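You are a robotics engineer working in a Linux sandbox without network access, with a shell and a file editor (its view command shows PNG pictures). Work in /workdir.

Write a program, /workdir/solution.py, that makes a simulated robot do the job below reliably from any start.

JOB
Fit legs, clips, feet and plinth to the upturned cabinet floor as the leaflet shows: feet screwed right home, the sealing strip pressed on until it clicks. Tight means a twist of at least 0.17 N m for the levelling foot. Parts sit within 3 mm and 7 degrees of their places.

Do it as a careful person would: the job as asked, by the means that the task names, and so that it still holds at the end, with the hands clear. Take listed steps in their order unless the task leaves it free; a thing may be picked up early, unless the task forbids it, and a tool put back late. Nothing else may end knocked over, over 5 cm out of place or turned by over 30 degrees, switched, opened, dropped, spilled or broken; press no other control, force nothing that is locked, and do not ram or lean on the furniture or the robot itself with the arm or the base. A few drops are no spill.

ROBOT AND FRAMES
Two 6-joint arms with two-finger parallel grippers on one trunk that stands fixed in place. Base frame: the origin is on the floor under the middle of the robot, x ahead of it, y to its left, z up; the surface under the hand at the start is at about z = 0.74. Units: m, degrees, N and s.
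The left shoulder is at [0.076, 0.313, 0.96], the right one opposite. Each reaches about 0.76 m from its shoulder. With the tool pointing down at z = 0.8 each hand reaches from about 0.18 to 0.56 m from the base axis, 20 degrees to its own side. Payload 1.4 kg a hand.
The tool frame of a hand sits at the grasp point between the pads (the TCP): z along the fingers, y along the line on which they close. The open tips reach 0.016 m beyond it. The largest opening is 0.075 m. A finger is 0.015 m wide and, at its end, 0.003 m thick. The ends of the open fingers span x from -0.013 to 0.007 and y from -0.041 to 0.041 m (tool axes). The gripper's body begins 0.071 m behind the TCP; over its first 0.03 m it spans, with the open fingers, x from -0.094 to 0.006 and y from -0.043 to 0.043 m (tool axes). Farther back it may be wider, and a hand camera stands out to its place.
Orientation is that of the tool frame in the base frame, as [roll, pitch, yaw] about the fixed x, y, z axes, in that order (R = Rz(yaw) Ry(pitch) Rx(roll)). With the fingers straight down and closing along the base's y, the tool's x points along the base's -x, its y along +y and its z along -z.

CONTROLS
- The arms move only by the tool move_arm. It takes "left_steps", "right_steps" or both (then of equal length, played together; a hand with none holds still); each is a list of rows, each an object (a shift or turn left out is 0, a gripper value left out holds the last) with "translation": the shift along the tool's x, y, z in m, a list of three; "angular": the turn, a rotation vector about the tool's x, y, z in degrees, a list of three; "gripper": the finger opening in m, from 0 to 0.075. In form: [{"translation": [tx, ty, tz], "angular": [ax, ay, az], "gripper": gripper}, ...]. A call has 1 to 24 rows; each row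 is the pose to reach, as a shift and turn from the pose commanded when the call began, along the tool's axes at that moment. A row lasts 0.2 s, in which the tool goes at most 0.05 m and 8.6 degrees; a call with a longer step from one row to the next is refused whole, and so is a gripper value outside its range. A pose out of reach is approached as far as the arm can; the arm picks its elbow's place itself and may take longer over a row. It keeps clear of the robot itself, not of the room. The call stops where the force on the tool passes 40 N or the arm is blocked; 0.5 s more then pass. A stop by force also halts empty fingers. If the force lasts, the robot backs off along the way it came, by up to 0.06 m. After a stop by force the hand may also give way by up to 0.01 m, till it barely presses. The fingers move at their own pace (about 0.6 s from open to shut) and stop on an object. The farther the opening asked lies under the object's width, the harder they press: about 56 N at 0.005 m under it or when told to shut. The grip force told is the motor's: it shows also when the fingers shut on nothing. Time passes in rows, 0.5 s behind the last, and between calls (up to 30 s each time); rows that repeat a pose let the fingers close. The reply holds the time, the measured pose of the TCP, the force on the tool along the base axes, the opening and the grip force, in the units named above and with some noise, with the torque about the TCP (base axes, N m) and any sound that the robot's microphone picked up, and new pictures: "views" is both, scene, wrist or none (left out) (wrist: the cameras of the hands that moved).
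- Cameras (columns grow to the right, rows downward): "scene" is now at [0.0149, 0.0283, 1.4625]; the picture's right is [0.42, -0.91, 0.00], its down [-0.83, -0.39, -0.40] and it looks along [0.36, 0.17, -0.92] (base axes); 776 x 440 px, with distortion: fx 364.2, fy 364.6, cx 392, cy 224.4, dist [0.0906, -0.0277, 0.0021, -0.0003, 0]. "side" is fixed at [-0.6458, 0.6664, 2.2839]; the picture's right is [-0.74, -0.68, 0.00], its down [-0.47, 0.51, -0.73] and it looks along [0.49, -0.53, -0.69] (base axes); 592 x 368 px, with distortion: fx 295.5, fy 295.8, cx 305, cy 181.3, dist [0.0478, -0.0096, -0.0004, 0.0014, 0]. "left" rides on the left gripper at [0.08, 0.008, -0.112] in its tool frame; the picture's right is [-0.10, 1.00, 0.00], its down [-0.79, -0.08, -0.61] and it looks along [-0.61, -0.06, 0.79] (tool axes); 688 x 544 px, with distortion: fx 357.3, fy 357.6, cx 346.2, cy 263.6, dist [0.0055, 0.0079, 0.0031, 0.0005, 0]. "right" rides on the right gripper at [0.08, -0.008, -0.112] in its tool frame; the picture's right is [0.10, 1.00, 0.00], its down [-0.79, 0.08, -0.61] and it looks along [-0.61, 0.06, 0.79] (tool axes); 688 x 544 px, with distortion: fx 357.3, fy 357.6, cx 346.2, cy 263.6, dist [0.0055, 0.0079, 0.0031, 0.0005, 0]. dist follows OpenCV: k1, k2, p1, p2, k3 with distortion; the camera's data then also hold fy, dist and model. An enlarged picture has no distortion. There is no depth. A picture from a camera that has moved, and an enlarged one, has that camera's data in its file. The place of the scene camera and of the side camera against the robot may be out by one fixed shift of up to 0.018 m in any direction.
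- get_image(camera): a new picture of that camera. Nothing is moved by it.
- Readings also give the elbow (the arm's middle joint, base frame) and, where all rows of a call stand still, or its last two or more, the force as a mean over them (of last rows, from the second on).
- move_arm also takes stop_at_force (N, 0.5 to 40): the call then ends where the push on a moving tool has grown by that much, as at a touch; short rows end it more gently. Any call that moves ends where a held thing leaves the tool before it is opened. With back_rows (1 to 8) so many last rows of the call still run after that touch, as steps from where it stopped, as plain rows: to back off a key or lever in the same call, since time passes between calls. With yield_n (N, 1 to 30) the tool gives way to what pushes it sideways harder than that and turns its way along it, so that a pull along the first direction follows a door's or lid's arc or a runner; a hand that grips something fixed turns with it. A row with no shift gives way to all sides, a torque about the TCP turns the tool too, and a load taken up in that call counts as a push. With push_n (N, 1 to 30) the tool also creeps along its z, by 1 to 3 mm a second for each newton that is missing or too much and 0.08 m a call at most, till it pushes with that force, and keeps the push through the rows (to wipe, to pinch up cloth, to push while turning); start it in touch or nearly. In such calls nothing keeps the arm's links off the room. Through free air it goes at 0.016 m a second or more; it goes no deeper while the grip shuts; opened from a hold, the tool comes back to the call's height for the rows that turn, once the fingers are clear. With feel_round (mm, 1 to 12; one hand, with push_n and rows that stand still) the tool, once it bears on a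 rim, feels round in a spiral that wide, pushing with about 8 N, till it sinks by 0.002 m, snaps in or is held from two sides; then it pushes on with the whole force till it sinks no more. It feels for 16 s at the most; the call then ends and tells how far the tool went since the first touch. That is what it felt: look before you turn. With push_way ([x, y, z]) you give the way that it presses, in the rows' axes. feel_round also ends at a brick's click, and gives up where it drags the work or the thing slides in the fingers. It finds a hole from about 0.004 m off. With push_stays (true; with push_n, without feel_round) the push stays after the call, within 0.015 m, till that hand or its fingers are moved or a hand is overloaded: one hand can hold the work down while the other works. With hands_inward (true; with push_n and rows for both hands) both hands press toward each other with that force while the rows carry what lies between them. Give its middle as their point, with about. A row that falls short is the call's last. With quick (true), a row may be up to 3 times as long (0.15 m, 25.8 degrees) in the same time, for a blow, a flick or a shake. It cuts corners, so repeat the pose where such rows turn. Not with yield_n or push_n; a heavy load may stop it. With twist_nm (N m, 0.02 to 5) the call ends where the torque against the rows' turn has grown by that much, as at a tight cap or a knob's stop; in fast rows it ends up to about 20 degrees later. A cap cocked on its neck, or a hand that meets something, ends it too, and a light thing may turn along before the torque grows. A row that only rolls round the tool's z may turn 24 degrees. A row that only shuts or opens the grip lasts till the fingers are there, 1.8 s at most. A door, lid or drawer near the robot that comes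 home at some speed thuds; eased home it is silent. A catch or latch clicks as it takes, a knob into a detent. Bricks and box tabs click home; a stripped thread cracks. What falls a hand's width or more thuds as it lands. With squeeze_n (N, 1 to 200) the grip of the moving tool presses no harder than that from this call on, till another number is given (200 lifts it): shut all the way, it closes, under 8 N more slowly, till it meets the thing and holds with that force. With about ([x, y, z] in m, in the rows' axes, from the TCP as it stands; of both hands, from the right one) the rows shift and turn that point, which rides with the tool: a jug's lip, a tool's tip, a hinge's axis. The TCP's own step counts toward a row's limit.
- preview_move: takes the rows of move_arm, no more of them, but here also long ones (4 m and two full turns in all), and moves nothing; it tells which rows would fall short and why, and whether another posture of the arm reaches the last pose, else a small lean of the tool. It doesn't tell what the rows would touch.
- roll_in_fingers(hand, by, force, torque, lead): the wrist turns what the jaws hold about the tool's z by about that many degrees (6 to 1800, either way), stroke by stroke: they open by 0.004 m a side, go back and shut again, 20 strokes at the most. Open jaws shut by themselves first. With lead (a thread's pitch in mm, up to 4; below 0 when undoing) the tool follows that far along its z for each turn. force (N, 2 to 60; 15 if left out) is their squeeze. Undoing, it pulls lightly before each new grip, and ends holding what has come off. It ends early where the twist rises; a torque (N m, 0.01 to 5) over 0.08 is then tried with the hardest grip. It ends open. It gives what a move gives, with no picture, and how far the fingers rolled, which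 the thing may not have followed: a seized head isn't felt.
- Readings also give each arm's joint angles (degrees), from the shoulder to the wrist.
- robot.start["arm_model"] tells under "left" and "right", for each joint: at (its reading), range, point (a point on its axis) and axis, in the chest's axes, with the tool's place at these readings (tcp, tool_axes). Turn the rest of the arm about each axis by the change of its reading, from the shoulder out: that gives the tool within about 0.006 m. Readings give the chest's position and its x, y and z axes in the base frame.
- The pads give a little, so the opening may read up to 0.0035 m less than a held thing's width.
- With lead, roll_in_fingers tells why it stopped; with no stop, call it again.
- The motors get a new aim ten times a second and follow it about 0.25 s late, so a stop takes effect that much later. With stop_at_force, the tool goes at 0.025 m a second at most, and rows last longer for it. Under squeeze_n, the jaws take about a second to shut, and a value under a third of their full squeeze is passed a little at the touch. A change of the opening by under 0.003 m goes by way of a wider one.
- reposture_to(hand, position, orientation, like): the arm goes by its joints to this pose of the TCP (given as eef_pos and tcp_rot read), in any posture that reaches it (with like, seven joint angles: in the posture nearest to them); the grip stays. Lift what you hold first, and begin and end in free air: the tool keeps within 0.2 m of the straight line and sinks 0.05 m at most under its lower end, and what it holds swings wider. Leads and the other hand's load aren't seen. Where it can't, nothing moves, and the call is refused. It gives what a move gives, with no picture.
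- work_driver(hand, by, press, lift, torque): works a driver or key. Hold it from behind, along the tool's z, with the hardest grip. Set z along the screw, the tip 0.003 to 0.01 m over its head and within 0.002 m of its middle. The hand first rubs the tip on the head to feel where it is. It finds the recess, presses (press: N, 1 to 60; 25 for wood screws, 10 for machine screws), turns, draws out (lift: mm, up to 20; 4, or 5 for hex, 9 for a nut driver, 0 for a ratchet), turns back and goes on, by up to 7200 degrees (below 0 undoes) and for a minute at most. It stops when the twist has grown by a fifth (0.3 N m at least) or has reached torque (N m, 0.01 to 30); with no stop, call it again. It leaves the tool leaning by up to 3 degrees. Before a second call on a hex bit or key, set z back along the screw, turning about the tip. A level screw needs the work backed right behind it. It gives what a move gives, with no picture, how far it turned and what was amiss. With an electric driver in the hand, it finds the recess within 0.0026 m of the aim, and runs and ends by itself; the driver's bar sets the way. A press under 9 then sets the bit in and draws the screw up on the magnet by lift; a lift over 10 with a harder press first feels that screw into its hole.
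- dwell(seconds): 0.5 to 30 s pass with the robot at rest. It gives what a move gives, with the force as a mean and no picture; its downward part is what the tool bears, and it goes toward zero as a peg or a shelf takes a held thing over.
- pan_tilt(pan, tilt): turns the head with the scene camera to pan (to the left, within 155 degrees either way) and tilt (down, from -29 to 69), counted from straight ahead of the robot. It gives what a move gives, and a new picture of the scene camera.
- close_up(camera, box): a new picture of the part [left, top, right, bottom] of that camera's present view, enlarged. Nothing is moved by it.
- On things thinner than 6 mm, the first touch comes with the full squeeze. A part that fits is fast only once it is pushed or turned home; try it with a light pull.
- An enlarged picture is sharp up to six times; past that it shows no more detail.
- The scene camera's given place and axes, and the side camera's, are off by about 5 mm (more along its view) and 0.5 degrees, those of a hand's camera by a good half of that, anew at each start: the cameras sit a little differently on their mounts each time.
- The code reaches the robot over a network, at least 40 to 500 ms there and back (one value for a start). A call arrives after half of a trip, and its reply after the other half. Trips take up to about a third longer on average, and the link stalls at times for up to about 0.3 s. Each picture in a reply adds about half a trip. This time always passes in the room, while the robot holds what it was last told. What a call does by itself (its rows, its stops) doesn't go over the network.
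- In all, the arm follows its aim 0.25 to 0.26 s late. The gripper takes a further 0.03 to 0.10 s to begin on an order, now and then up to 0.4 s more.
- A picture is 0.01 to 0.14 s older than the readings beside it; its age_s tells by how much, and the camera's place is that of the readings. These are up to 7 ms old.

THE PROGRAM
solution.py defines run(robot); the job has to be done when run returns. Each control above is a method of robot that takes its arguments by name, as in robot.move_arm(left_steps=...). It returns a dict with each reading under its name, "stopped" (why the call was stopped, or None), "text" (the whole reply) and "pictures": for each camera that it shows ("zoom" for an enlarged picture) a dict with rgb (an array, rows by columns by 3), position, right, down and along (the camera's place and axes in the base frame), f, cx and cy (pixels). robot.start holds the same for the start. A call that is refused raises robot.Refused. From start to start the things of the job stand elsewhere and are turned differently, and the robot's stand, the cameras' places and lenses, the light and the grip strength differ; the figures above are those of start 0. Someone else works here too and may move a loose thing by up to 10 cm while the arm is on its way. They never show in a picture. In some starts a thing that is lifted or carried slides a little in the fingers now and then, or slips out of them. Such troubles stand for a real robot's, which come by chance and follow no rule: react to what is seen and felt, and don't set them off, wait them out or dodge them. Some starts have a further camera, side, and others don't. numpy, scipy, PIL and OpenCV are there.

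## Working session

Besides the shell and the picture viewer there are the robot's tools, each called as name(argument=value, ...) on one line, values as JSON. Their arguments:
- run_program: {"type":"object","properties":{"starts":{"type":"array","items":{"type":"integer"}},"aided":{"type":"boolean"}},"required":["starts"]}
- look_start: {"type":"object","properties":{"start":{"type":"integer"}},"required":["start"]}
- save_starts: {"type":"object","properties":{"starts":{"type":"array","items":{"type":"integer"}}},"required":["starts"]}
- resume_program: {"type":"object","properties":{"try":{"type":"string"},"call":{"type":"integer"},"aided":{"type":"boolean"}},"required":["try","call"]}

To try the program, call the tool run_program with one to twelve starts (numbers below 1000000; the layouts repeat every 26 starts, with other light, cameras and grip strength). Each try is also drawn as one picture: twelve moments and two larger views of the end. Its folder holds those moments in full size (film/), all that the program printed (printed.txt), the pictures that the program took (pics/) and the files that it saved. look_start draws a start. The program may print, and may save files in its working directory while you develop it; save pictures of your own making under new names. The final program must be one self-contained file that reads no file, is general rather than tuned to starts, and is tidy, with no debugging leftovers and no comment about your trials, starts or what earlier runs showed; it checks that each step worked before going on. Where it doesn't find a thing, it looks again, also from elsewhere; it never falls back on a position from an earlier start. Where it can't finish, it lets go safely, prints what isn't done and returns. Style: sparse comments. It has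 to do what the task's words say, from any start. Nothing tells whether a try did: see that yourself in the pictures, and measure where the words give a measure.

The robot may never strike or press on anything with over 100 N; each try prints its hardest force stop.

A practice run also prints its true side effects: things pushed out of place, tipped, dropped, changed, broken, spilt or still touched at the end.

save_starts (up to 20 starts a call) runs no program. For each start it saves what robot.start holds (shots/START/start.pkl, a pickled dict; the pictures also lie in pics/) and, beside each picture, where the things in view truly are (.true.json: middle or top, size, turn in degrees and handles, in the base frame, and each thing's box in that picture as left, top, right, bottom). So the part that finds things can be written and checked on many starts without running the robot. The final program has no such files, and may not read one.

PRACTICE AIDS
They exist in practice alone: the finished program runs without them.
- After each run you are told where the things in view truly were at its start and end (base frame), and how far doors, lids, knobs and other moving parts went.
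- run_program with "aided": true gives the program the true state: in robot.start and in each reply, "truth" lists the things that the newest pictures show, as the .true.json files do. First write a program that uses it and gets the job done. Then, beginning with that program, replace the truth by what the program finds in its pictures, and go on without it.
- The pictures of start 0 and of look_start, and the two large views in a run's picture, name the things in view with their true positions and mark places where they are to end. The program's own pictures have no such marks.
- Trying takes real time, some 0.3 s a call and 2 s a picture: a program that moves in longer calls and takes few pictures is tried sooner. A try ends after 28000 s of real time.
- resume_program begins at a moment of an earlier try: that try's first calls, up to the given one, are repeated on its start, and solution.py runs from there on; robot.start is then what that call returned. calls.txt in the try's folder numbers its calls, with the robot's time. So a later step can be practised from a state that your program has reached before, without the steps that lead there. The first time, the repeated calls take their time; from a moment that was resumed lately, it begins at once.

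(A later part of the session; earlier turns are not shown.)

```bash
cd /workdir; cat src/world.py
```

```text
# ---------------------------------------------------------------- the table and the things on it

PARK = {'left': pose(rz(75) @ ry(180), (0.12, 0.58, 1.0)), 'right': pose(rz(-10) @ ry(135), (0.29, -0.34, 1.19))}


class World:
    """What is known of the table and the things on it, and the looking that keeps it true."""

    def __init__(self, robot):
        self.robot = robot
        self.arms = {hand: Arm(robot, hand) for hand in SIDE}
        self.arms['left'].partner, self.arms['right'].partner = self.arms['right'], self.arms['left']
        self.slab, self.table, self.walls = (Frame(np.eye(4), None, SLAB) for _ in range(3))
        self.extent = np.zeros((0, 2))
        self.spread_table(np.array([[0.1, -0.6], [1.1, 0.95]]))
        self.floor = self.head = self.whole = None
        self.anchors, self.fixtures, self.parts, self.studies, self.empty = [], [], [], [], []

    @property
    def bodies(self):
        return [self.table, self.slab] + self.anchors + self.fixtures + self.parts

    @property
    def laden(self):
        return next((arm for arm in self.arms.values() if arm.load is not None), None)

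    def without(self, *bodies):
        return [body for body in self.bodies if body not in bodies]

    def loose(self, shape=None):
        return [part for part in self.parts if part.parent is None and shape in (None, part.shape)]

    def neighbours(self, part, within):
        spots = apply(part.pose, surface(part.shape))
        return [other for other in self.loose() if other is not part and Solids([other]).distance(spots, 1.0).min() < within]

    def missing(self, shape):
        return COUNT[shape] - sum(part.shape is shape for part in self.parts)

    def terrain(self, *without, mover=None, extra=()):
        """The obstacles; for an arm that is about to move, the other arm is one of them."""
        standing = self.without(self.table, self.slab, *without, *(arm.load for arm in self.arms.values()))
        overhead = [self.slab, self.walls]
        if mover is not None:
            other = mover.partner
            overhead += other.bodies + [other.load] * (other.load is not None)
        return Terrain([*standing, *extra], overhead)

    def spread_table(self, corners):
        (x0, y0), (x1, y1) = corners / MM
        top = TABLE_Z / MM
        self.table.shape = block_shape(TABLE, ((x0 + 5, x1 - 5), (y0 + 5, y1 - 5), (top - 30, top)))
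        self.walls.shape = block_shape(UNKNOWN, ((-200, 900), (y1 + 32, y1 + 300), (0, 1600)),
                                       ((-200, 900), (y0 - 300, y0 - 110), (0, 1600)))

    def measure_table(self, study):
        blue = (study.odds[TABLE] > study.odds[:ROBOT].max(0) + 2).astype(np.uint8)
        row, column = np.nonzero(cv2.morphologyEx(blue, cv2.MORPH_OPEN, np.ones((5, 5))))
        spots, eye = study.view.ground(2 * np.column_stack([column, row]), TABLE_Z)[:, :2], study.view.frame.pose[:3, 3]
        sharp = np.linalg.norm(spots - eye[:2], axis=1) < 1.6 * (eye[2] - TABLE_Z)
        if sharp.sum() > 500:
            spots = np.concatenate([self.extent, np.percentile(spots[sharp], (0.05, 99.95), 0)])
            self.extent = np.array([spots.min(0), spots.max(0)])
            self.spread_table(self.extent)

    def travel(self, arm, T, grip=None, extra=(), **options):
        if arm.adrift:
            arm.anchor()
        terrain = self.terrain(mover=arm, extra=extra)
        path, depth = find_path(arm, arm.solve(T), terrain, arm.load, max(arm.width, grip or 0))
        LOG('travel', arm.hand, T[:3, 3], len(path), 'cut %.1f' % (depth * 1e3))  #D
        if depth > 0.012:
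            raise Trouble(f'no clear way for the {arm.hand} arm')
        arm.trim[:] = 0
        aims = arm.aims(path)
        arm.send(aims + aims[-1:] * 2, grip, 1.0 if arm.load is None else 0.65, **options)

    def park(self, arm):
        if arm.load is None and gap(arm.pose, PARK[arm.hand])[0] > 0.06:
            self.travel(arm, PARK[arm.hand], OPEN)

    def still(self, view):
        """The view, and the arms in it, fixed as they stand now."""
        view.frame = Frame(view.frame.pose)
        view.hiders = [Frame(body.pose, None, body.shape) for arm in self.arms.values() for body in arm.bodies]
        view.hiders.append(Frame(self.slab.pose, None, SLAB_SHADE))
        return view

    def look(self, arm, again=True):
        """Takes a picture with a hand's camera, and corrects the arm and the floor's place by it."""
        if arm.picture is None:
            arm.send([arm.sent], views='wrist')
        arm.expect_camera()
        view, camera, arm.picture = View(arm.picture, arm.camera), arm.camera, None
        view.hiders = [body for each in self.arms.values() for body in each.bodies]
        free = [camera] + self.anchors
        for anchor in self.anchors:
            anchor.expect(anchor.spread + level(0.03, 0.1))
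        expected = [(frame.local, frame.spread) for frame in free]
        for width in (1, 2.5, 4):
            spread = (3 * camera.spread + spreads(0.5, 2)) * width
            search(trace([view], self.anchors, self.bodies), camera, spread, int(400 * width))
            traced = fit([view], self.anchors, self.bodies, free, (5, 3, 2), 400)
            (share, count), (floor_share, floor_count) = support(traced), support(traced, self.floor)
            LOG('look', arm.hand, 'sup %.2f %d floor %.2f %d' % (share, count, floor_share, floor_count), 'cam', tw(camera.prior, camera.local), 'floor', tw(self.floor.prior, self.floor.local)[2:5])  #D
            astray = floor_count > 50 and floor_share < 0.55
            if count >= 40 and share > 0.55 and not astray:
                arm.learn()
                break
            for frame, (local, spread) in zip(free, expected):
                frame.local, frame.spread = local, spread
        else:
            if again and count >= 40:
                return self.look(arm, False)
            if astray and abs(apply(inv(self.floor.pose), arm.pose[:3, 3])[:2]).max() < 0.15:
                SHOT(view, traced, 'astray')  #D
                raise Trouble('the cabinet floor is not where it was')
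        self.slab.local = blend(*(each.base for each in self.arms.values()), 0.5)
        view.traced = traced  #D
        return self.still(view)

    def find_floor(self, whole):
        turns = range(0, 360, 5) if self.floor is None else heading(self.floor.pose[:3, 0]) + np.arange(-45, 46, 3)
        return match_plan(plan_view(whole, TABLE_Z + 0.016), FLOOR, turns, TONES * EMPHASIS, cv2.TM_CCOEFF_NORMED)

    def find_boards(self, whole):
        tone = plan_view(whole, TABLE_Z + 0.012) / EMPHASIS
        x, y = ((self.floor.pose[:2, 3] - PLAN_CORNER) / PLAN_CELL).astype(int)
        around = tone[max(x - 40, 0):x + 60, max(y - 130, 0):y + 130].reshape(-1, 3)
        odds = likelihoods(tone - np.median(around[around[:, 1] < np.percentile(around[:, 1], 35)], 0) + TONES[TABLE])
        wood = np.subtract(*np.clip(odds[[WOOD, TABLE]] - odds.max(0) + 1.5, 0, 1)).astype(np.float32)
        paint = np.where(np.arange(len(TONES)) == WOOD, 1, -1)
        for side in (1, -1):
            shape, half = board_shape(side), wood * ((np.arange(PLAN_SIZE[1]) - y) * side > 0)
            yield Frame(match_plan(half, shape, range(-130, -49, 3), paint, cv2.TM_CCORR), None, shape)

    def enlarged(self, whole):
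        """A sharp view of the work area from the head."""
        corners = list(itertools.product((-0.25, 0.3), (-0.6, 0.62), (0, 0.06)))
        pixels = whole.project(self.floor.pose[:3, 3] + corners)[0]
        low, high = np.maximum(pixels.min(0), 0), np.minimum(pixels.max(0), whole.size - 1)
        size = whole.size * max((high - low) / 1.9 / whole.size)
        tiles = []
        for corner in itertools.product((0, 1), (0, 1)):
            first = np.clip(low + np.array(corner) * (high - low - size), 0, whole.size - size - 1)
            box = [int(edge) for edge in (*first, *(first + size))]
            tiles.append(self.robot.close_up(camera='scene', box=box)['pictures']['zoom'])
        return mosaic(whole, tiles, self.head)

    def overview(self):
        """Looks from the head, finds the floor and the boards, and returns the picture's study."""
        first = self.head is None
        if first:
            picture = self.robot.pan_tilt(pan=15, tilt=62)['pictures']['scene']
            self.head = Frame(camera_pose(picture))
            self.head.expect(spreads(0.5, 12))
        else:
            picture = self.robot.get_image(camera='scene')['pictures']['scene']
            self.head.expect(self.head.spread + spreads(0.02, 0.2))
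        whole = self.whole = View(picture, self.head)
        if first:
            self.floor = Frame(self.find_floor(whole), None, FLOOR)
            self.anchors = [self.floor, *self.find_boards(whole)]
        view = self.still(self.enlarged(whole))
        view.frame, known = self.head, [(frame, frame.local) for frame in [self.head] + self.anchors]
        for attempt in range(3):
            for anchor in self.anchors:
                anchor.expect(level(3, 8))
                search(trace([view], [anchor], self.bodies), anchor, anchor.spread)
                anchor.expect()
            traced = fit([view], self.anchors, self.bodies, [self.head] + self.anchors, (12, 6, 3, 2), 400)
            LOG('overview', ['%.2f %d' % support(traced, a) for a in self.anchors], self.floor.pose[:3, 3], heading(self.floor.pose[:3, 0]))  #D
            if support(traced, self.floor)[0] > 0.65:
                return Study(self.still(view), self.bodies)
            self.floor.local = self.find_floor(whole)
        for frame, local in known:
            frame.local = local
        if first:
            self.floor = self.head = None
        raise Trouble('the cabinet floor was not found')

    def search_parts(self, shapes):
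        for shape in shapes:
            for study in self.studies:
                study.explain(self.bodies)
            if self.missing(shape):
                self.parts += detect(shape, self.missing(shape), self.studies, self.bodies, self.terrain(), self.empty)

    def scan(self, arm, points, worth):
        """Looks at the worthiest of these points with a hand's camera, from high enough for all that may stand there."""
        cover = [Frame(np.eye(4), None, block_shape(UNKNOWN, ((0, 1100), (-600, 1000), (740, 858))))]
        for _, T in viewpoints(arm, points, worth, 0.36, self.terrain(mover=arm, extra=cover), Solids(self.bodies))[:1]:
            self.travel(arm, T, OPEN, cover if arm.pose[2, 3] > 0.88 else [], views='wrist')
            self.studies.append(Study(self.look(arm), self.bodies))
            self.measure_table(self.studies[-1])

    def survey(self):
        """Finds where everything is: from the head, and with the hands' cameras as long as parts are missing."""
        for arm in self.arms.values():
            self.park(arm)
        first, self.studies = not self.parts, []
        self.studies = [study := self.overview()]
        if first:
            self.measure_table(study)
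            self.fixtures = []
            study.explain(self.bodies)
            self.fixtures = [Frame(sheet.pose, None, LEAFLET_STAND)
                             for sheet in detect(LEAFLET, 1, [study], self.bodies, self.terrain())]
        self.parts = [part for part in self.parts if part.parent in (None, self.floor) and self.is_there(part, study)]
        self.search_parts([PLINTH] if first else COUNT)
        x, y = np.meshgrid(np.arange(-0.24, 0.27, 0.03), np.arange(-0.54, 0.6, 0.03))
        offsets = np.column_stack([x.ravel(), y.ravel(), np.full(x.size, 0.03)])
        points = self.floor.pose[:3, 3] + offsets
        in_front = self.terrain().height(points) < TABLE_Z + 0.13
        for attempt in range(3):
            if not first and not any(map(self.missing, COUNT)):
                break
            for arm in (self.arms['right'], self.arms['left']):
                if first:
                    self.scan(arm, points, (abs(offsets) < 0.15).all(1) * 1.0)
                for _ in range(2):
                    worth = 0.25 ** sum(study.shows(points) for study in self.studies)
                    self.scan(arm, points, worth * in_front * (offsets[:, 1] * SIDE[arm.hand] < 0.05))
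                self.park(arm)
            if first:
                self.parts, first = [], False
            self.search_parts(COUNT)
        self.studies = []
        REPORT(self)  #D

    def is_there(self, part, study):
        """False where a picture should show a part and does not."""
        study.explain(self.without(part))
        evidence, area = study.judge(part)
        share, count = support(matched([study.view], part, self.bodies, 3), within=2.5)
        LOG('there', NAME[part.shape], part.middle, '%.2f %.0f' % (evidence / (area + 1e-9), area * 1e6), '%.2f %d' % (share, count)) if evidence < 0.3 * area else 0  #D
        return area < 0.015 * part.shape.radius or evidence > 0 or count > 12 and share > (0.7 if part.parent is None else 0.5)

    def close_up(self, part):
        """A sharp view of a part and the floor from the head, set by the floor."""
        corners = [apply(body.pose, body.shape.corners) for body in (part, self.floor)]
        pixels, size = self.whole.project(np.concatenate(corners))[0], self.whole.size
        box = np.clip([pixels.min(0) - 6, pixels.max(0) + 6], 0, size - 1).astype(int).ravel().tolist()
        view = self.still(View(self.robot.close_up(camera='scene', box=box)['pictures']['zoom'], self.head))
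        view.frame.expect(spreads(0.15, 2))
        traced = fit([view], [self.floor], self.bodies, [view.frame], (8, 4, 2), 400)
        share, slack = support(traced)[0], 60 * (part.middle[2] - 0.9)
        if share <= 0.6:
            view.frame.local = view.frame.prior
        if slack > 0:
            search(trace([view], [part], self.bodies), view.frame, spreads(0.01, slack))
        LOG('close up', '%.2f %d' % support(traced), tw(view.frame.prior, view.frame.local))  #D
        view.traced = traced  #D
        return [view] if share > 0.6 or slack > 0 else []

    def views_of(self, arm, part):
        return [self.look(arm)] + (self.close_up(part) if part.shape.radius > 0.1 else [])

    def refit(self, views, part, spread):
        """Fits a part to fresh views, from where it is and from within a spread of that. Returns how well that went."""
        start, fits = part.local, []
        for wide in (False, True):
            part.local = start
            search(trace(views * wide, [part], self.bodies), part, spread)
            traced = fit(views, [part], self.bodies, [part], (6, 4, 2.5, 2))
            fits.append((edge_score(traced) - 2 * wide, part.local, part.spread))
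        score, part.local, part.spread = max(fits, key=lambda result: result[0])
        if len(views) > 1 and score > -25:
            slide(views, part, self.bodies)
        traced = matched(views, part, self.bodies, 2)
        share, count = support(traced, within=1.6)
        if count < 12:
            share = 0.6 + edge_score(traced) / (sum(len(edges.trust) for edges in traced) + 1)
        LOG('refit', NAME[part.shape], '%.2f %d score %.0f' % (share, count, edge_score(traced)), tw(part.prior, part.local), 'sd', np.sqrt(np.diag(part.spread)) * [57, 57, 57, 1e3, 1e3, 1e3])  #D
        for view in views: SHOT(view, traced, 'refit')  #D
        return share, edge_score(traced)

    def clearness(self, arm, part, T):
        """How many clear edge points of a part the hand's camera would see with the tool at T."""
        arm.camera.local, arm.lens.hiders = T @ inv(arm.tool.local), [arm.tool, *arm.fingers, Frame(self.slab.pose, None, SLAB_SHADE)]
        count = support(trace([arm.lens], [part], self.bodies))[1]
        arm.place_hand()
        return count

    def check_load(self, arm, doubtful=False, views=None):
        """Measures how the part lies in the hand. False where the pictures do not show it there."""
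        part = arm.load
        views, results, grasp, held, before = views or self.views_of(arm, part), [], arm.grasp, part.local, part.pose

        def attempt(T, width):
            arm.hold(part, inv(T) @ arm.pose if results else grasp)
            part.local = inv(arm.pose) @ T
            share, score = self.refit(views, part, part.spread * width)
            moved = np.linalg.norm(part.middle - apply(before, part.shape.middle))
            unlike = moved > 0.008 or turn_between(part.shape, part.pose, before) > 25
            results.append((score - 2 * bool(results) - unlike * (2 + 0.05 * abs(score)), share, part.local))
            _, share, part.local = max(results, key=lambda result: result[0])
            return share

        if (share := attempt(before, 2)) < 0.75:
            for drop, width in ((0, 12), (0.012, 4), (0.024, 4), (0.036, 4)):
                attempt(shifted(before, -drop * way_out(arm.pose)), width)
        for _ in range(2 * (share < 0.75 or doubtful)):
            best = part.local
            for other in lookalikes(part):
                share = attempt(other.pose, 4)
            if part.local is best:
                break
        local = part.local if share >= 0.45 else held
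        distance, turn = gap(grasp, inv(local))
        if np.linalg.norm(apply(local, part.shape.middle) - apply(inv(grasp), part.shape.middle)) > 0.016:
            arm.mishaps += 2
        arm.hold(part, grasp if distance < 0.006 and turn < 10 else inv(local))
        part.local = local
        return share >= 0.45

    def examine(self, arm, part, studies):
        """Finds a loose part again in a new close picture, together with the earlier ones if it has not moved."""
        shape, bodies, terrain = part.shape, self.without(part), self.terrain(part)
        study = Study(self.look(arm), bodies)
        if study.judge(part)[1] < 0.008 * shape.radius:
            LOG('examine: hidden')  #D
            return 0.0
        guesses = [Frame(part.pose, None, shape)]
        if shape.radius < 0.1 or not studies:
            guesses += study.guesses(shape, study.view.project(part.middle)[0], terrain)
        studies.append(study)
        found, quality = best_guess(guesses, study, studies, bodies, terrain)
        evidence, area = study.judge(found)
        LOG('examine', NAME[shape], 'q %.2f ev %.2f' % (quality, evidence / (area + 1e-9)), 'moved', (found.middle - part.middle) * 1e3, '%.0f deg' % turn_between(shape, found.pose, part.pose), TRUTH(found))  #D
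        traced = matched([study.view], found, bodies + [found], 2)
        share, count = support(traced, within=1.8)
        SHOT(study.view, traced, 'examine')  #D
        if (quality < 0.9 or evidence < 0.1 * area) and (share < 0.8 or count < 50):
            del studies[:-1]
            found = next(iter(detect(shape, 1, studies, bodies, terrain)), None)
            if found is None:
                self.parts.remove(part)
                raise Trouble(f'the {NAME[shape]} is not where it was')
        part.local = min((found.local @ same for same in SAME[shape]), key=lambda T: gap(T, part.local)[1])
        return quality

    def visit(self, arm, part):
        """Looks at a loose part from one side or several, until its pose is sure. Returns the pictures' studies."""
        studies, solids = [], Solids(self.without(part, self.slab) + [Frame(self.slab.pose, None, SLAB_SHADE)])
        self.park(arm.partner)
        for attempt in range(3):
            points = apply(part.pose, surface(part.shape))
            options = viewpoints(arm, points, np.ones(len(points)), 0.15 + part.shape.radius, self.terrain(mover=arm), solids)
            if options:
                _, T = max(options[:20], key=lambda option: option[0] * self.clearness(arm, part, option[1]))
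                self.travel(arm, T, OPEN, views='wrist')
                quality = self.examine(arm, part, studies)
                if quality > 1.5 and (len(studies) > 1 or part.pose[2, 2] > 0.995):
                    break
        return studies
```

```bash
cd /workdir; cat src/arm.py; cat exp/harness.py exp/dry.py exp/dev.py exp/lib.py
```

```text
# ---------------------------------------------------------------- the arms

SIDE = {'left': -1.0, 'right': 1.0}
LOW = np.radians([-140, -88, 14, -88, -88, -118])
HIGH = np.radians([140, 118, 175, 88, 88, 118])
UPPER, FORE, BEND, WRIST = 0.264, 0.25224, math.radians(13.76), 0.074
TOOL = np.array([0.0439, 0.0, 0.166])
LINKS = [[((-55, 55), (-55, 55), (-70, 310))], [((-48, 48), (-48, 48), (-45, 285))],
         [((-45, 45), (-45, 45), (-35, 110)), ((-100, -45), (-35, 35), (39, 109))]]
OPEN, GRID = 0.075, np.array(list(itertools.product((-1, 0, 1), repeat=2)))
SLACK = np.radians([0.04, 0.15, 0.12, 0.45, 0.35, 0.55])
STIFFNESS, TRIM = np.array([350, 350, 450, 33, 33, 33]), np.repeat([0.02, 0.05], 3)

# What an arm's readings may be out by: the lean and place of its base, each joint's zero, its give
# under weight and its play, the camera's seat, and a remainder that changes as the arm moves.
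LEAN, PLACE, ZERO, GIVE, PLAY, SEAT, REST = (slice(*s) for s in (
    (0, 2), (2, 5), (5, 11), (11, 17), (17, 23), (23, 29), (29, 35)))
ERRORS, DOUBT = np.zeros(35), np.zeros(35)
ERRORS[GIVE], ERRORS[PLAY] = np.radians([0, 0.03, 0.05, 0.5, 0.4, 0.1]), math.radians(-0.06)
DOUBT[LEAN], DOUBT[PLACE], DOUBT[ZERO] = math.radians(0.8), 0.012, np.radians([1.2, 1, 1, 2.2, 2, 2])
DOUBT[GIVE], DOUBT[PLAY] = np.radians([0.01, 0.04, 0.08, 0.35, 0.3, 0.2]), math.radians(0.05)
DOUBT[SEAT], DOUBT[REST] = np.diag(spreads(0.3, (1.6, 1.6, 3.2))) ** 0.5, np.diag(spreads(0.12, 0.5)) ** 0.5


def root(hand):
    return np.array([0.06, -0.3 * SIDE[hand], 0.96])


def chain(hand, g):
    """The tool's pose, and the axis and a point of each joint, for one or many sets of joint angles."""
    turn, lift, elbow, wrist, yaw, roll = np.moveaxis(np.asarray(g)[..., None], -2, 0)
    out = np.concatenate([np.cos(turn), np.sin(turn), 0 * turn], -1)
    across = np.concatenate([-np.sin(turn), np.cos(turn), 0 * turn], -1)
    links = [np.sin(t) * out + np.cos(t) * UP for t in (lift, lift + elbow - BEND, lift + elbow + wrist)]
    points = [root(hand) + 0 * out]
    for link in (0.02 * out, UPPER * links[0], FORE * links[1], WRIST * links[2], 0 * out):
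        points.append(points[-1] + link)
    x = np.cross(across, links[2])
    y, z = np.cos(yaw) * across + np.sin(yaw) * links[2], np.cos(yaw) * links[2] - np.sin(yaw) * across
    T = np.zeros(out.shape[:-1] + (4, 4))
    T[..., :3, :3] = np.stack([np.cos(roll) * x + np.sin(roll) * y, np.cos(roll) * y - np.sin(roll) * x, z], -1)
    T[..., :3, 3], T[..., 3, 3] = points[5] + T[..., :3, :3] @ TOOL, 1
    return T, np.stack([UP + 0 * out, across, across, across, x, z], -2), np.stack(points, -2)


def inverse(hand, T):
    """Joint angles for one or many tool poses, and how many degrees they keep from their limits."""
    R = T[..., :3, :3]
    w = T[..., :3, 3] - R @ TOOL - root(hand)
    turn = np.arctan2(w[..., 1], w[..., 0])
    c, s = np.cos(turn)[..., None], np.sin(turn)[..., None]
    out, across = R[..., 0, :] * c + R[..., 1, :] * s, R[..., 1, :] * c - R[..., 0, :] * s
    pitch = np.arctan2(out[..., 2], R[..., 2, 2]) % (2 * math.pi)
    pitch = np.where(pitch > 5.3, pitch - 2 * math.pi, pitch)
    r, h = np.hypot(w[..., 0], w[..., 1]) - 0.02 - WRIST * np.sin(pitch), w[..., 2] - WRIST * np.cos(pitch)
    cosine = (r * r + h * h - UPPER ** 2 - FORE ** 2) / (2 * UPPER * FORE)
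    bend = np.arccos(np.clip(cosine, -1, 1))
    lift = np.arctan2(r, h) - np.arctan2(FORE * np.sin(bend), UPPER + FORE * np.cos(bend))
    g = np.stack([turn, lift, bend + BEND, pitch - lift - bend - BEND,
                  -np.arcsin(np.clip(across[..., 2], -1, 1)), np.arctan2(across[..., 0], across[..., 1])], -1)
    room = np.degrees(np.minimum(g - LOW, HIGH - g))
    room[..., 2] = np.minimum(room[..., 2], 200 * (1 - cosine) - 4)
    room[..., 0] = np.minimum(room[..., 0], 500 * (np.hypot(w[..., 0], w[..., 1]) - 0.09))
    return g, room.min(-1)


def jacobian(axes, points, p):
    """Turn and shift at point p for each joint, in the base's axes."""
    return np.concatenate([axes, np.cross(axes, p - points)], 1).T


def weight_torques(hand, g):
    T, axes, points = chain(hand, g)
    masses = [(1.3, points[1:3].mean(0)), (1.0, points[2:4].mean(0)), (0.5, points[3:5].mean(0)),
              (0.9, points[5] + T[:3, :3] @ [0.005, 0, 0.05])]
    return sum(-9.8 * mass * jacobian(axes, points, p)[5] * (np.arange(6) <= i + 1 + (i == 3))
               for i, (mass, p) in enumerate(masses))


def read_pose(reply, hand):
    turn = Rotation.from_euler('xyz', reply[hand + '_tcp_rot'], degrees=True)
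    return pose(turn.as_matrix(), reply[hand + '_eef_pos'])


class Trouble(Exception):
    """A step did not go as it should."""


class Stopped(Trouble):
    """The robot ended a move early."""


class Arm:
    """One arm. Poses are true ones: its pictures teach it what its readings are out by."""

    def __init__(self, robot, hand):
        self.robot, self.hand = robot, hand
        self.errors, self.spread = ERRORS.copy(), np.diag(DOUBT ** 2)
        self.mount = inv(read_pose(robot.start, hand)) @ camera_pose(robot.start['pictures'][hand])
        self.camera = Frame(np.eye(4))
        self.tool = Frame(inv(self.mount), self.camera, HAND)
        self.lens = View(robot.start['pictures'][hand], self.camera)
        self.fingers = [Frame(np.eye(4), self.tool, finger_shape(side)) for side in (-1, 1)]
        self.links = [Frame(np.eye(4), None, block_shape(ROBOT, *blocks)) for blocks in LINKS]
        self.bodies = [self.tool] + self.fingers + self.links
        self.load, self.grasp, self.mishaps, self.exit, self.snapped, self.partner = None, None, 0, [], False, None
        self.way, self.lead, self.trim, self.adrift = np.zeros(6), np.zeros(6), np.zeros(6), True
        self.g = self.goal = self.sent = self.seen_at = inverse(hand, read_pose(robot.start, hand))[0]
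        self.read(robot.start)

    def read(self, reply):
        g = inverse(self.hand, read_pose(reply, self.hand))[0]
        lag, moved = self.sent - g, g - self.g
        self.way = np.where(abs(moved) > 0.003, np.sign(np.where(abs(lag) > 0.002, lag, moved)), self.way)
        self.g, self.reply, self.picture = g, reply, reply.get('pictures', {}).get(self.hand)
        self.width, self.grip_force = reply[self.hand + '_width'], reply[self.hand + '_grasp_force']
        self.force, self.moment = (np.array(reply[self.hand + key]) for key in ('_ft_force', '_moment'))
        self.snapped |= any('snap' in line for line in reply['text'].lower().splitlines() if 'heard' in line)
        self.place_hand()

    def place_hand(self):
        mount = twisted(self.mount, self.errors[SEAT])
        self.camera.local, self.tool.local = self.truly(self.g, self.way) @ mount, inv(mount)
        for side, finger in zip((-1, 1), self.fingers):
            finger.local = at(0, side * self.width / 2 / MM)
        _, axes, points = chain(self.hand, self.g + self.errors[ZERO])
        for link, a, b in zip(self.links, points[1:], points[2:]):
            link.local = self.base @ pose(np.stack([np.cross(axes[1], unit(b - a)), axes[1], unit(b - a)], 1), a)

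    @property
    def pose(self):
        return self.tool.pose

    @property
    def base(self):
        return pose(rot([*self.errors[LEAN], 0]), root(self.hand) + self.errors[PLACE]) @ pose(None, -root(self.hand))

    def is_near(self, T):
        distance, turn = gap(self.pose, T)
        return distance < 0.022 and turn < 20

    def excess(self, g, way):
        return self.errors[ZERO] + self.errors[GIVE] * weight_torques(self.hand, g) + self.errors[PLAY] * way

    def truly(self, g, way=0):
        return twisted(self.base @ chain(self.hand, g + self.excess(g, way))[0], self.errors[REST])

    def roughly(self, T):
        """Joint readings for many true poses, and their room, leaving out the small errors."""
        g, room = inverse(self.hand, inv(self.base) @ T)
        g = g - self.errors[ZERO]
        return g, np.minimum(room, np.degrees(np.minimum(g - LOW, HIGH - g).min(-1)))

    def bones(self, T):
        """Points along the arm from the elbow to the wrist, with the tool at T."""
        points = apply(self.base, chain(self.hand, g := self.solve(T))[2])
        return np.vstack([np.linspace(points[2], points[3], 6), points[4], (points[4] + 2 * self.wrist(g)[:4].mean(0)) / 3])

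    def wrist(self, g):
        """Four corners of the motor that stands out from the wrist, then the wrist's underside, at these joint readings."""
        _, axes, points = chain(self.hand, g + self.errors[ZERO])
        out, across = axes[..., 4:5, :], axes[..., 3:4, :]
        corners = across * [[1], [1], [-1], [-1]] + np.cross(out, across) * [[1], [-1], [1], [-1]]
        under = 0.028 * (across * GRID[:, :1] + np.cross(UP, across) * GRID[:, 1:]) - 0.042 * UP
        return apply(self.base, np.concatenate([points[..., 4:5, :] - 0.1 * out + 0.034 * corners,
                                                points[..., 3:4, :] + under, points[..., 4:5, :] + under], -2))

    def solve(self, T, way=0):
        true = inverse(self.hand, inv(self.base) @ T @ inv(twisted(np.eye(4), self.errors[REST])))[0]
        return true - self.excess(true - self.errors[ZERO], way)

    def sensitivity(self):
        """How the camera's pose, in its own axes, goes with the errors."""
        C = inv(self.base) @ self.camera.pose
        _, axes, points = chain(self.hand, self.g + self.excess(self.g, self.way))
        own = np.kron(np.eye(2), C[:3, :3].T)
        joints = own @ jacobian(axes, points, C[:3, 3])
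        T = inv(self.base) @ self.pose
        return np.hstack([own @ jacobian(np.eye(3)[:2], root(self.hand), C[:3, 3]), own[:, 3:], joints,
                          joints * weight_torques(self.hand, self.g), joints * self.way, np.eye(6),
                          own @ jacobian(T[:3, :3].T, T[:3, 3], C[:3, 3]), own[:, 3:] @ T[:3, :3]])

    def expect_camera(self):
        kept = math.exp(-0.03 - np.linalg.norm(self.g - self.seen_at) / 0.5)
        self.errors[REST] *= kept
        self.spread[REST] *= kept
        self.spread[:, REST] *= kept
        self.spread[REST, REST] += np.diag((1 - kept ** 2) * DOUBT[REST] ** 2)
        self.seen_at = self.g
        self.place_hand()
        J = self.sensitivity()
        self.camera.expect(J @ self.spread @ J.T)
        self.gain = self.spread @ J.T @ self.camera.weight

    def learn(self):
        """Takes the camera's fitted pose into the errors."""
        fitted, gain, before = self.camera.local, self.gain, self.camera.weight
        news = np.linalg.inv(self.camera.spread) - before
        news = news @ np.linalg.inv(np.eye(6) + spreads(0.06, 0.2) @ news)
        self.spread = self.spread - gain @ (np.linalg.inv(before) - np.linalg.inv(before + news)) @ gain.T
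        self.spread = (self.spread + self.spread.T) / 2
        for _ in range(3):
            self.place_hand()
            self.errors = self.errors + gain @ twist(self.camera.local, fitted)
        self.place_hand()

    def send(self, aims, grip=None, pace=1.0, **options):
        """Moves through the joint aims, at a share of the full pace."""
        rows, last = [], self.sent
        for aim in np.clip(aims, LOW - 0.015, HIGH + 0.015):
            count = 1
            while True:
                steps = last + np.arange(count + 1)[:, None] / count * (aim - last)
                poses = chain(self.hand, steps)[0]
                load = max(max(d / 0.047, a / 8.2) for d, a in map(gap, poses, poses[1:]))
                load = max(load, abs(steps[1] - last).max() / 0.19) / pace
                if load <= 1:
                    break
                count = max(count + 1, int(count * load))
            rows += zip(steps[1:], poses[1:])
            last = aim
        while rows:
            start, steps, way = chain(self.hand, self.sent)[0], [], [self.sent]
            for g, T in rows[:24]:
                step = twist(start, T)
                if np.linalg.norm(step[:3]) > 2.6:
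                    break
                steps.append({'translation': step[3:].tolist(), 'angular': np.degrees(step[:3]).tolist()})
                if grip is not None:
                    steps[-1]['gripper'] = float(np.clip(grip, 0, OPEN))
                way.append(g)
            rows, self.sent = rows[len(steps):], way[-1]
            asked = {key: value for key, value in options.items() if key != 'views' or not rows}
            self.read(self.robot.move_arm(**{self.hand + '_steps': steps}, **asked))
            short, (distance, turn) = 'out of reach' in self.reply['text'], gap(*chain(self.hand, [self.g, self.sent])[0])
            self.adrift |= short
            if self.reply['stopped'] or distance > (0.012 if short else 0.035) or short and turn > 8:
                reached = np.linalg.norm(way - self.g, axis=1).argmin()
                self.exit = self.exit or [self.truly(way[max(reached - 1, 0)])]
                self.partner.read(self.reply)
                for arm in (self, self.partner):
                    arm.sent, arm.goal, arm.trim, arm.adrift = arm.g, arm.g, np.zeros(6), True
                raise Stopped(f"the {self.hand} arm stopped: {self.reply['stopped'] or 'out of reach'}")
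            if self.load is not None and self.width < 0.006:
                raise Trouble(f'the {NAME[self.load.shape]} slipped out of the hand')

    def anchor(self):
        """Makes the robot's commanded pose a known one again. Needs free air."""
        T = chain(self.hand, self.g)[0]
        angles = Rotation.from_matrix(T[:3, :3]).as_euler('xyz', degrees=True)
        try:
            reply = self.robot.reposture_to(hand=self.hand, position=T[:3, 3].tolist(), orientation=angles.tolist(),
                                            like=self.reply[self.hand + '_joint angles'])
        except self.robot.Refused:
            return
        self.sent = self.goal = self.g
        self.trim, self.adrift = np.zeros(6), False
        self.read(reply)

    def aims(self, goals):
        """Joint aims for these joint goals, led by what the joints' friction holds back."""
        aims, turned = [], self.goal
        for g in goals:
            moving = abs(g - turned) > 0.0026
            self.lead = np.where(moving, np.sign(g - turned), self.lead)
            turned = np.where(moving | (self.lead * (g - turned) > 0), g, turned)
            aims.append(g + self.lead * (SLACK - self.errors[PLAY]) + self.trim)
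        self.goal = turned
        return aims

    def follow(self, poses, grip=None, rest=1, **options):
        aims = self.aims([self.solve(T) for T in poses])
        self.send(aims + aims[-1:] * rest, grip, **options)

    def line(self, T, step=0.012, **options):
        start = self.truly(self.goal)
        distance, turn = gap(start, T)
        count = int(max(distance / step, turn / (step * 250))) + 1
        self.follow([blend(start, T, (i + 1) / count) for i in range(count)], **options)

    def correct(self, T, point, share=0.75):
        """Trims the wrist by its sag under the plinth, and the big joints by the miss of a point. Returns the miss."""
< truncated lines 285-290 >
    def steer(self, poses, point=(0, 0, 0)):
        """Creeps through poses in free air, so that the joints keep their way while it trims. Returns the last miss."""
        for T in poses:
            self.line(T, 0.006)
            miss = self.correct(T, point)
        return miss

    def press(self, T, force, point=(0, 0, 0), **options):
        """Holds the pose while a point of the tool pushes with this force on what stops it."""
        aim = self.aims([self.solve(T)])[0]
        give = jacobian(*chain(self.hand, aim)[1:], apply(T, point))[3:].T @ force / STIFFNESS
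        self.send([aim + give * share for share in (0.3, 0.6, 0.85, 1, 1)], **options)

    def grip(self, width, **options):
        self.send([self.sent] * 2, width, **options)

    def settle(self, T, point=(0, 0, 0), within=0.0006):
        """Works a point of the tool to its place in free air."""
        for _ in range(4):
            miss = apply(T, point) - apply(self.pose, point)
            if np.linalg.norm(miss * [1, 1, 0.5]) < within:
                break
            self.correct(T, point)
            self.follow([T])

    def hold(self, part, grasp):
        part.parent, part.local, self.load, self.grasp = self.tool, inv(grasp), part, grasp
        part.expect(spreads((1.5, 4, 1.5), (2.5, 1, 2.5), part.local) + spreads((0.01, 0.01, 10 * (part.shape is LEG) + 0.01), 0.01))

    def withdraw(self, **options):
        """Leaves the place where it worked by the way noted for that."""
        while self.exit:
            self.line(self.exit.pop(), 0.008, **({} if self.exit else options))
        if self.adrift:
            self.anchor()

import os
# ======== dev hooks
class DEV: robot = None; n = 0; shots = True; t0 = time.process_time(); truth = []
TRUE_NAMES = {LEG: 'cabinet leg', CLIP: 'plinth clip', FOOT: 'levelling foot', PLINTH: 'plinth', STRIP: 'sealing strip', FLOOR: 'cabinet floor'}
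def LOG(*a):
    r = DEV.robot
    print('[%d %.0f]' % (r.n, r.last.get('t', 0)) if r is not None else '', *a, flush=True)
def SHOT(view, traced, tag):
    if DEV.robot is None or not DEV.shots: return
    DEV.n += 1; cv2.imwrite('d%03d_c%d_%s.jpg' % (DEV.n, DEV.robot.n, tag), draw(view, list(traced or []) + list(getattr(view, 'traced', [])))[..., ::-1], [cv2.IMWRITE_JPEG_QUALITY, 85])
def HEARD(arm): return [l for l in arm.reply['text'].split('\n') if not l.startswith(('t:', 'left', 'right', 'chest', 'head', 'truth'))and len(l) < 200] or ''
def TRUTH(part):
    r = DEV.robot
    if r is None: return ''
    T = [t for t in r.truth if t['name'] == TRUE_NAMES[part.shape]]
    if not T: return 'truth: none'
    t = min(T, key=lambda t: np.linalg.norm(np.array(t['centre']) - part.middle))
    f = r.floor; w = DEV.world.floor
    d = np.array(t['centre']) - part.middle if f is None else apply(w.pose @ inv(truth_pose(f, FLOOR)), t['centre']) - part.middle
    return 'truth: d %s tilt %.0f/%.0f' % ((d * 1e3).round(0), t['tilt'], angle(part.pose[:3, 2], UP))
def REPORT(world):
    LOG('REPORT cpu %.0f' % (time.process_time() - DEV.t0), 'extent', world.extent.ravel(), 'missing', {NAME[s]: world.missing(s) for s in COUNT if world.missing(s)})
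    for p in world.loose(): LOG('   ', NAME[p.shape], p.middle, TRUTH(p))
def DEBUG(shape,body,res,studies,traced,terrain):
    if os.environ.get('DBG'): print('   guess',(body.middle*1e3).round(),'z',body.pose[:3,2].round(2),'score %.0f q %.2f'%(res[0]*1e6,res[1]),'ev %.0f area %.0f'%tuple(np.sum([s.judge(body) for s in studies],0)*1e6),'edge %.0f'%edge_score(traced),'unrest %.1f'%(unrest(body,terrain)*1e3))
def KNOWN(robot): return dict(robot=robot, LEG=LEG, CLIP=CLIP, FOOT=FOOT, PLINTH=PLINTH, STRIP=STRIP, FLOOR=FLOOR, HAND=HAND, SLAB=SLAB, LEAFLET_STAND=LEAFLET_STAND)
CLASSES = ('Frame', 'Arm', 'Shape', 'World', 'Slot', 'Job', 'Planner', 'View', 'Grasps')
def CHECKPOINT(job):
    r = DEV.robot
    if r is None or not DEV.shots: return
    known = {id(v): k for k, v in KNOWN(r).items()}
    for a in job.world.arms.values(): a.reply = {**a.reply, 'pictures': {}}
    for w in [job.world.whole] + [a.lens for a in job.world.arms.values()]: w.rgb = w.smooth = w.tones = None
    with open('cp%04d.pkl' % r.n, 'wb') as f:
        P = pickle.Pickler(f)
        P.persistent_id = lambda o: known.get(id(o)) or (('class', o.__name__) if isinstance(o, type) and o.__name__ in CLASSES else None)
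        P.dump(job)
def restore(robot, path):
    U = pickle.Unpickler(open(path, 'rb')); K = {**KNOWN(robot), 'grasps': None}
    U.persistent_load = lambda k: globals()[k[1]] if isinstance(k, tuple) else K[k]
    job = U.load(); A = job.world.arms
    for a in A.values():
        for f, side in zip(a.fingers, (-1, 1)): f.shape = finger_shape(side)
        for f, b in zip(a.links, LINKS): f.shape = block_shape(ROBOT, *b)
    if not hasattr(A['left'], 'partner'):
        A['left'].partner, A['right'].partner = A['right'], A['left']; A['left'].mishaps = A['right'].mishaps = 0
        job.world.spread_table(job.world.extent); job.world.slab.shape = SLAB
        for s in job.slots:
            n = Slot(job.world, s.shape, s.seat); s.stages, s.step, s.way_in, s.free_turn, s.clicked = n.stages, n.step, n.way_in, FREE_TURN, False
    job.world.empty = getattr(job.world, 'empty', [])
    return job
def ONTROUBLE(job):
    e = sys.exc_info()[1]; tb = traceback.extract_tb(e.__traceback__)
    LOG('TROUBLE', e, '<-', ' '.join('%s:%d' % (f.name, f.lineno) for f in tb[1:]))
PATIENCE = 7
def run(robot):
    import contextlib, resource, json
    robot = DEV.robot = Logged(robot)
    with open('out.txt', 'w') as f, contextlib.redirect_stdout(f):
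        try:
            if robot.start['t'] > 1:
                path = open('/workdir/resume.txt').read().strip(); job = restore(robot, path); robot.n = int(path[-8:-4])
            else: job = Job(robot)
            DEV.world = job.world; job.run()
        except Exception: traceback.print_exc(file=f)
        LOG('END cpu %.0f mem %d' % (time.process_time() - DEV.t0, resource.getrusage(0).ru_maxrss // 1024))
    L = open('out.txt').read().split('\n')
    print('\n'.join([l.split('<-')[0][:90] for l in L if 'TROUBLE' in l][:6] + L[-3:]))
class Enough(Exception): pass
def ONLY(shapes):
    def advance(s):
        for sl in s.slots: sl.done = sl.shape not in shapes
        _advance(s)
    def insert(s, arm, slot, same):
        s.world.travel(arm, slot.pose @ at(*slot.way_in[0]) @ at(z=20) @ same @ inv(arm.load.local), views='wrist'); s.world.check_load(arm, True)
        LOG('READY', TRUTH(arm.load)); raise Enough()
    _advance = Job.advance; Job.advance = advance; Job.insert = insert
if os.path.exists('/workdir/only.txt') and os.getcwd().startswith('/workdir/runs'): ONLY([PLINTH])
exec(open('/workdir/exp/lib.py').read())
import inspect
class Dry:
    class Refused(Exception): pass
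    def __init__(s): s.n=0; s.last={'t':0}; s.truth=[]; s.floor=None; s.t=0; s.tot=0
    def bind(s,job):
        s.job=job; s.T={h:chain(h,a.sent)[0] for h,a in job.world.arms.items()}; s.w={h:a.width for h,a in job.world.arms.items()}
    def reply(s,stopped=None):
        r={'t':s.t,'stopped':stopped,'text':'','pictures':{}}
        for h,T in s.T.items():
            r.update({h+'_eef_pos':T[:3,3],h+'_tcp_rot':Rotation.from_matrix(T[:3,:3]).as_euler('xyz',degrees=True),h+'_ft_force':[0,0,0],h+'_moment':[0,0,0.6*(s.tot>1090)],h+'_width':s.w[h],h+'_grasp_force':0,h+'_joint angles':[0]*7})
        s.n+=1; s.last=r; return r
    def reposture_to(s,hand,position,orientation,like):
        s.T[hand]=pose(Rotation.from_euler('xyz',orientation,degrees=True).as_matrix(),position); return s.reply()
    def move_arm(s,**kw):
        h='left' if 'left_steps' in kw else 'right'; rows=kw[h+'_steps']; T0=s.T[h]; s.t+=0.5; assert 1<=len(rows)<=24
        for r in rows:
            T=twisted(T0,np.r_[np.radians(r['angular']),r['translation']]); d,a=gap(s.T[h],T); assert d<0.05 and a<8.6; s.T[h]=T; s.t+=0.2
            if inverse(h,T)[1]<-1.2: print('   !!! out of range',h,np.degrees(inverse(h,T)[0]),[f.function for f in inspect.stack()[1:7]]); break
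            if s.w[h]==0.047: s.tot+=a
            if 'gripper' in r:
                s.w[h]=r['gripper']
                if r['gripper']==0:
                    for f in inspect.stack(0):
                        if f.function=='shut': s.w[h]=f.frame.f_locals['grasp'].widths-0.002
                        if f.function=='screw': s.w[h]=0.047
                        if f.function=='scoop': s.w[h]=0.015
                        if f.function=='recover': s.w[h]=s.job.world.arms[h].width
        if 'twist_nm' not in kw and not any(f.function=='screw' for f in inspect.stack(0)): s.tot=0
        return s.reply()
World.look=lambda *a:None; World.examine=lambda *a:2; World.check_load=lambda *a:True; World.views_of=lambda *a:[]; World.refit=lambda *a:(1,1)
World.survey=lambda s:[s.park(a) for a in s.arms.values()]
_scr=Job.screw
def screw(s,slot): DEV.robot.tot=0; return _scr(s,slot)
Job.screw=screw
QUIET=len(sys.argv)>2
if QUIET:
    _L=LOG
    def LOG(*a):
        if a[0]=='travel':
            if float(a[-1].split()[1])>0: _L(*a)
        elif a[0] in ('TROUBLE','SCREW') or (a[0]=='DELIVER' and (len({o[0] for o in a[3]})>1 or min(o[1] for o in a[3])>12)) or (a[0]=='FETCH' and float(a[4].split()[1])>14): _L(*a[:5])
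path=sorted(glob.glob(f'/workdir/runs/{sys.argv[1]}/cp*.pkl'))[0] if '.pkl' not in sys.argv[1] else '/workdir/runs/'+sys.argv[1]
r=DEV.robot=Dry(); DEV.shots=False; job=restore(r,path); r.bind(job); World.clearness=lambda *a:1; DEV.world=job.world
if os.environ.get('SKIP'):
    for sl in job.slots[:10]:
        if sl.part is None: sl.fill(job.world.loose(sl.shape)[0])
        sl.part.local=sl.seat; sl.done=True
if os.environ.get('HOOK'): exec(open(os.environ['HOOK']).read())
t=time.time(); job.run(); print(sys.argv[1],'calls',r.n,'sim %.0f cpu %.0f'%(r.t,time.time()-t))

# ======== dev harness (not part of the final program)
import pickle, time, os, sys, traceback
np.set_printoptions(precision=2, suppress=True, linewidth=170)
class Logged:
    def __init__(s, robot):
        s._r = robot; s.Refused = robot.Refused; s.start = robot.start; s.n = 0; s.last = robot.start; s.truth = []; s.floor = None
        s.f = open('log.pkl', 'wb'); s._save('start', {}, robot.start)
    def _save(s, name, kw, r):
        e = dict(r) if isinstance(r, dict) else {'refused': str(r)}
        e['pictures'] = {c: {**{k: v for k, v in p.items() if k != 'rgb'}, 'jpg': cv2.imencode('.png', p['rgb'][..., ::-1], [cv2.IMWRITE_PNG_COMPRESSION, 1])[1]} for c, p in e.get('pictures', {}).items()}
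        e['call'], e['kw'] = name, kw
        pickle.dump(e, s.f); s.f.flush()
    def __getattr__(s, name):
        fn = getattr(s._r, name)
        def call(**kw):
            s.n += 1
            try: r = fn(**kw)
            except s.Refused as err:
                s._save(name, kw, err); raise
            s._save(name, kw, r)
            if 't' in r: s.last = r
            if r.get('truth') and r.get('pictures'):
                s.truth = r['truth'] + [t for t in s.truth if not any(u['name'] == t['name'] and np.linalg.norm(np.subtract(u['centre'], t['centre'])) < 0.02 for u in r['truth'])]
                s.floor = next((t for t in r['truth'] if t['name'] == 'cabinet floor'), s.floor)
            return r
        return call
def truth_pose(t, shape):
    R = rz(t['yaw']); return pose(R, np.array(t['centre']) - R @ shape.middle)
def down(p, yaw=0, tilt=0):
    return pose(rz(yaw) @ ry(180 - tilt), p)
def draw(view, traced, scale=1, gamma=0.7):
    im = (255 * (view.rgb / 255.) ** gamma).astype(np.uint8)
    im = cv2.resize(im, None, fx=scale, fy=scale, interpolation=cv2.INTER_CUBIC)
    for e in traced:
        if e.view is not view: continue
        ok = (e.trust > 0.15) & (abs(e.misses()) < 1.3)
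        for p, o, s in zip(e.pixels(), ok, e.strong):
            q = ((p + 0.5) * scale - 0.5) * 16
            cv2.circle(im, (int(q[0]), int(q[1])), 18, ((0, 255, 0) if s else (0, 200, 255)) if o else ((255, 0, 0) if s else (255, 0, 255)), -1, cv2.LINE_AA, 4)
    return im
def tw(A, B):
    t = twist(A, B); return np.r_[np.degrees(t[:3]), t[3:] * 1e3]
import os,sys
os.environ['OMP_NUM_THREADS']=os.environ['OPENBLAS_NUM_THREADS']='1'
for f in ['src/geo.py','src/shape.py','src/vision.py','src/parts.py','src/arm.py','src/plan.py','src/find.py','src/world.py','src/job.py','exp/dev.py','exp/harness.py']:
    f=f.replace('src/',os.environ.get('SRC','src')+'/')
    if os.path.exists('/workdir/'+f): exec(compile(open('/workdir/'+f).read(),'/workdir/'+f,'exec'))
import pickle,time,glob,json
def load(run,pics=True):
    f=open(f'/workdir/runs/{run}/log.pkl','rb'); L=[]
    while True:
        try: e=pickle.load(f)
        except (EOFError,pickle.UnpicklingError): break
        L+=e if isinstance(e,list) else [e]
    if pics:
        for e in L: unpack(e)
    return L
def unpack(e):
    for p in e['pictures'].values():
        if 'jpg' in p and 'rgb' not in p: p['rgb']=cv2.imdecode(p['jpg'],1)[...,::-1].copy()
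    return e
def tile(ims,cols,name='a',w=None):
    if w: ims=[cv2.resize(i,(w,int(i.shape[0]*w/i.shape[1])),interpolation=cv2.INTER_AREA) for i in ims]
    h=max(i.shape[0] for i in ims); w=max(i.shape[1] for i in ims)
    S=np.zeros((h*((len(ims)+cols-1)//cols),w*cols,3),np.uint8)
    for k,i in enumerate(ims): S[(k//cols)*h:(k//cols)*h+i.shape[0],(k%cols)*w:(k%cols)*w+i.shape[1]]=i
    cv2.imwrite('/workdir/out/'+name+'.png',S[...,::-1])
def at_call(run,n):
    """job restored from the last checkpoint before call n, and the log"""
    L=load(run,False); cps=[p for p in sorted(glob.glob(f'/workdir/runs/{run}/cp*.pkl')) if int(p[-8:-4])<=n]
    class R: pass
    r=R(); r.n=int(cps[-1][-8:-4]); r.last=L[r.n]; r.truth=[]; r.floor=None; r.Refused=KeyError
    job=restore(r,cps[-1]); DEV.robot=r; DEV.shots=False; DEV.world=job.world
    for h,a in job.world.arms.items():
        if not hasattr(a,'lens'): a.lens=View(unpack(L[0])['pictures'][h],a.camera)
    return job,L,r
def feed(job,L,r,n):
    """plays the logged arm readings up to call n; returns the arm that moved last"""
    arm=None
    while r.n<n:
        r.n+=1; e=L[r.n]
        if 't' in e: r.last=e
        if e.get('truth') and e['pictures']: r.truth=e['truth']; r.floor=next((t for t in e['truth'] if t['name']=='cabinet floor'),r.floor)
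        for h,a in job.world.arms.items():
            if h+'_steps' in e['kw']:
                st=e['kw'][h+'_steps'][-1]; a.sent=inverse(h,twisted(chain(h,a.sent)[0],np.r_[np.radians(st['angular']),st['translation']]))[0]; a.goal=a.sent
                a.read(unpack(e) if r.n==n else {**e,'pictures':{}}); arm=a
                if e['stopped']: a.sent=a.goal=a.g
            if e['call']=='reposture_to' and e['kw']['hand']==h: a.sent=a.goal=inverse(h,pose(Rotation.from_euler('xyz',e['kw']['orientation'],degrees=True).as_matrix(),e['kw']['position']))[0]
    return arm
```

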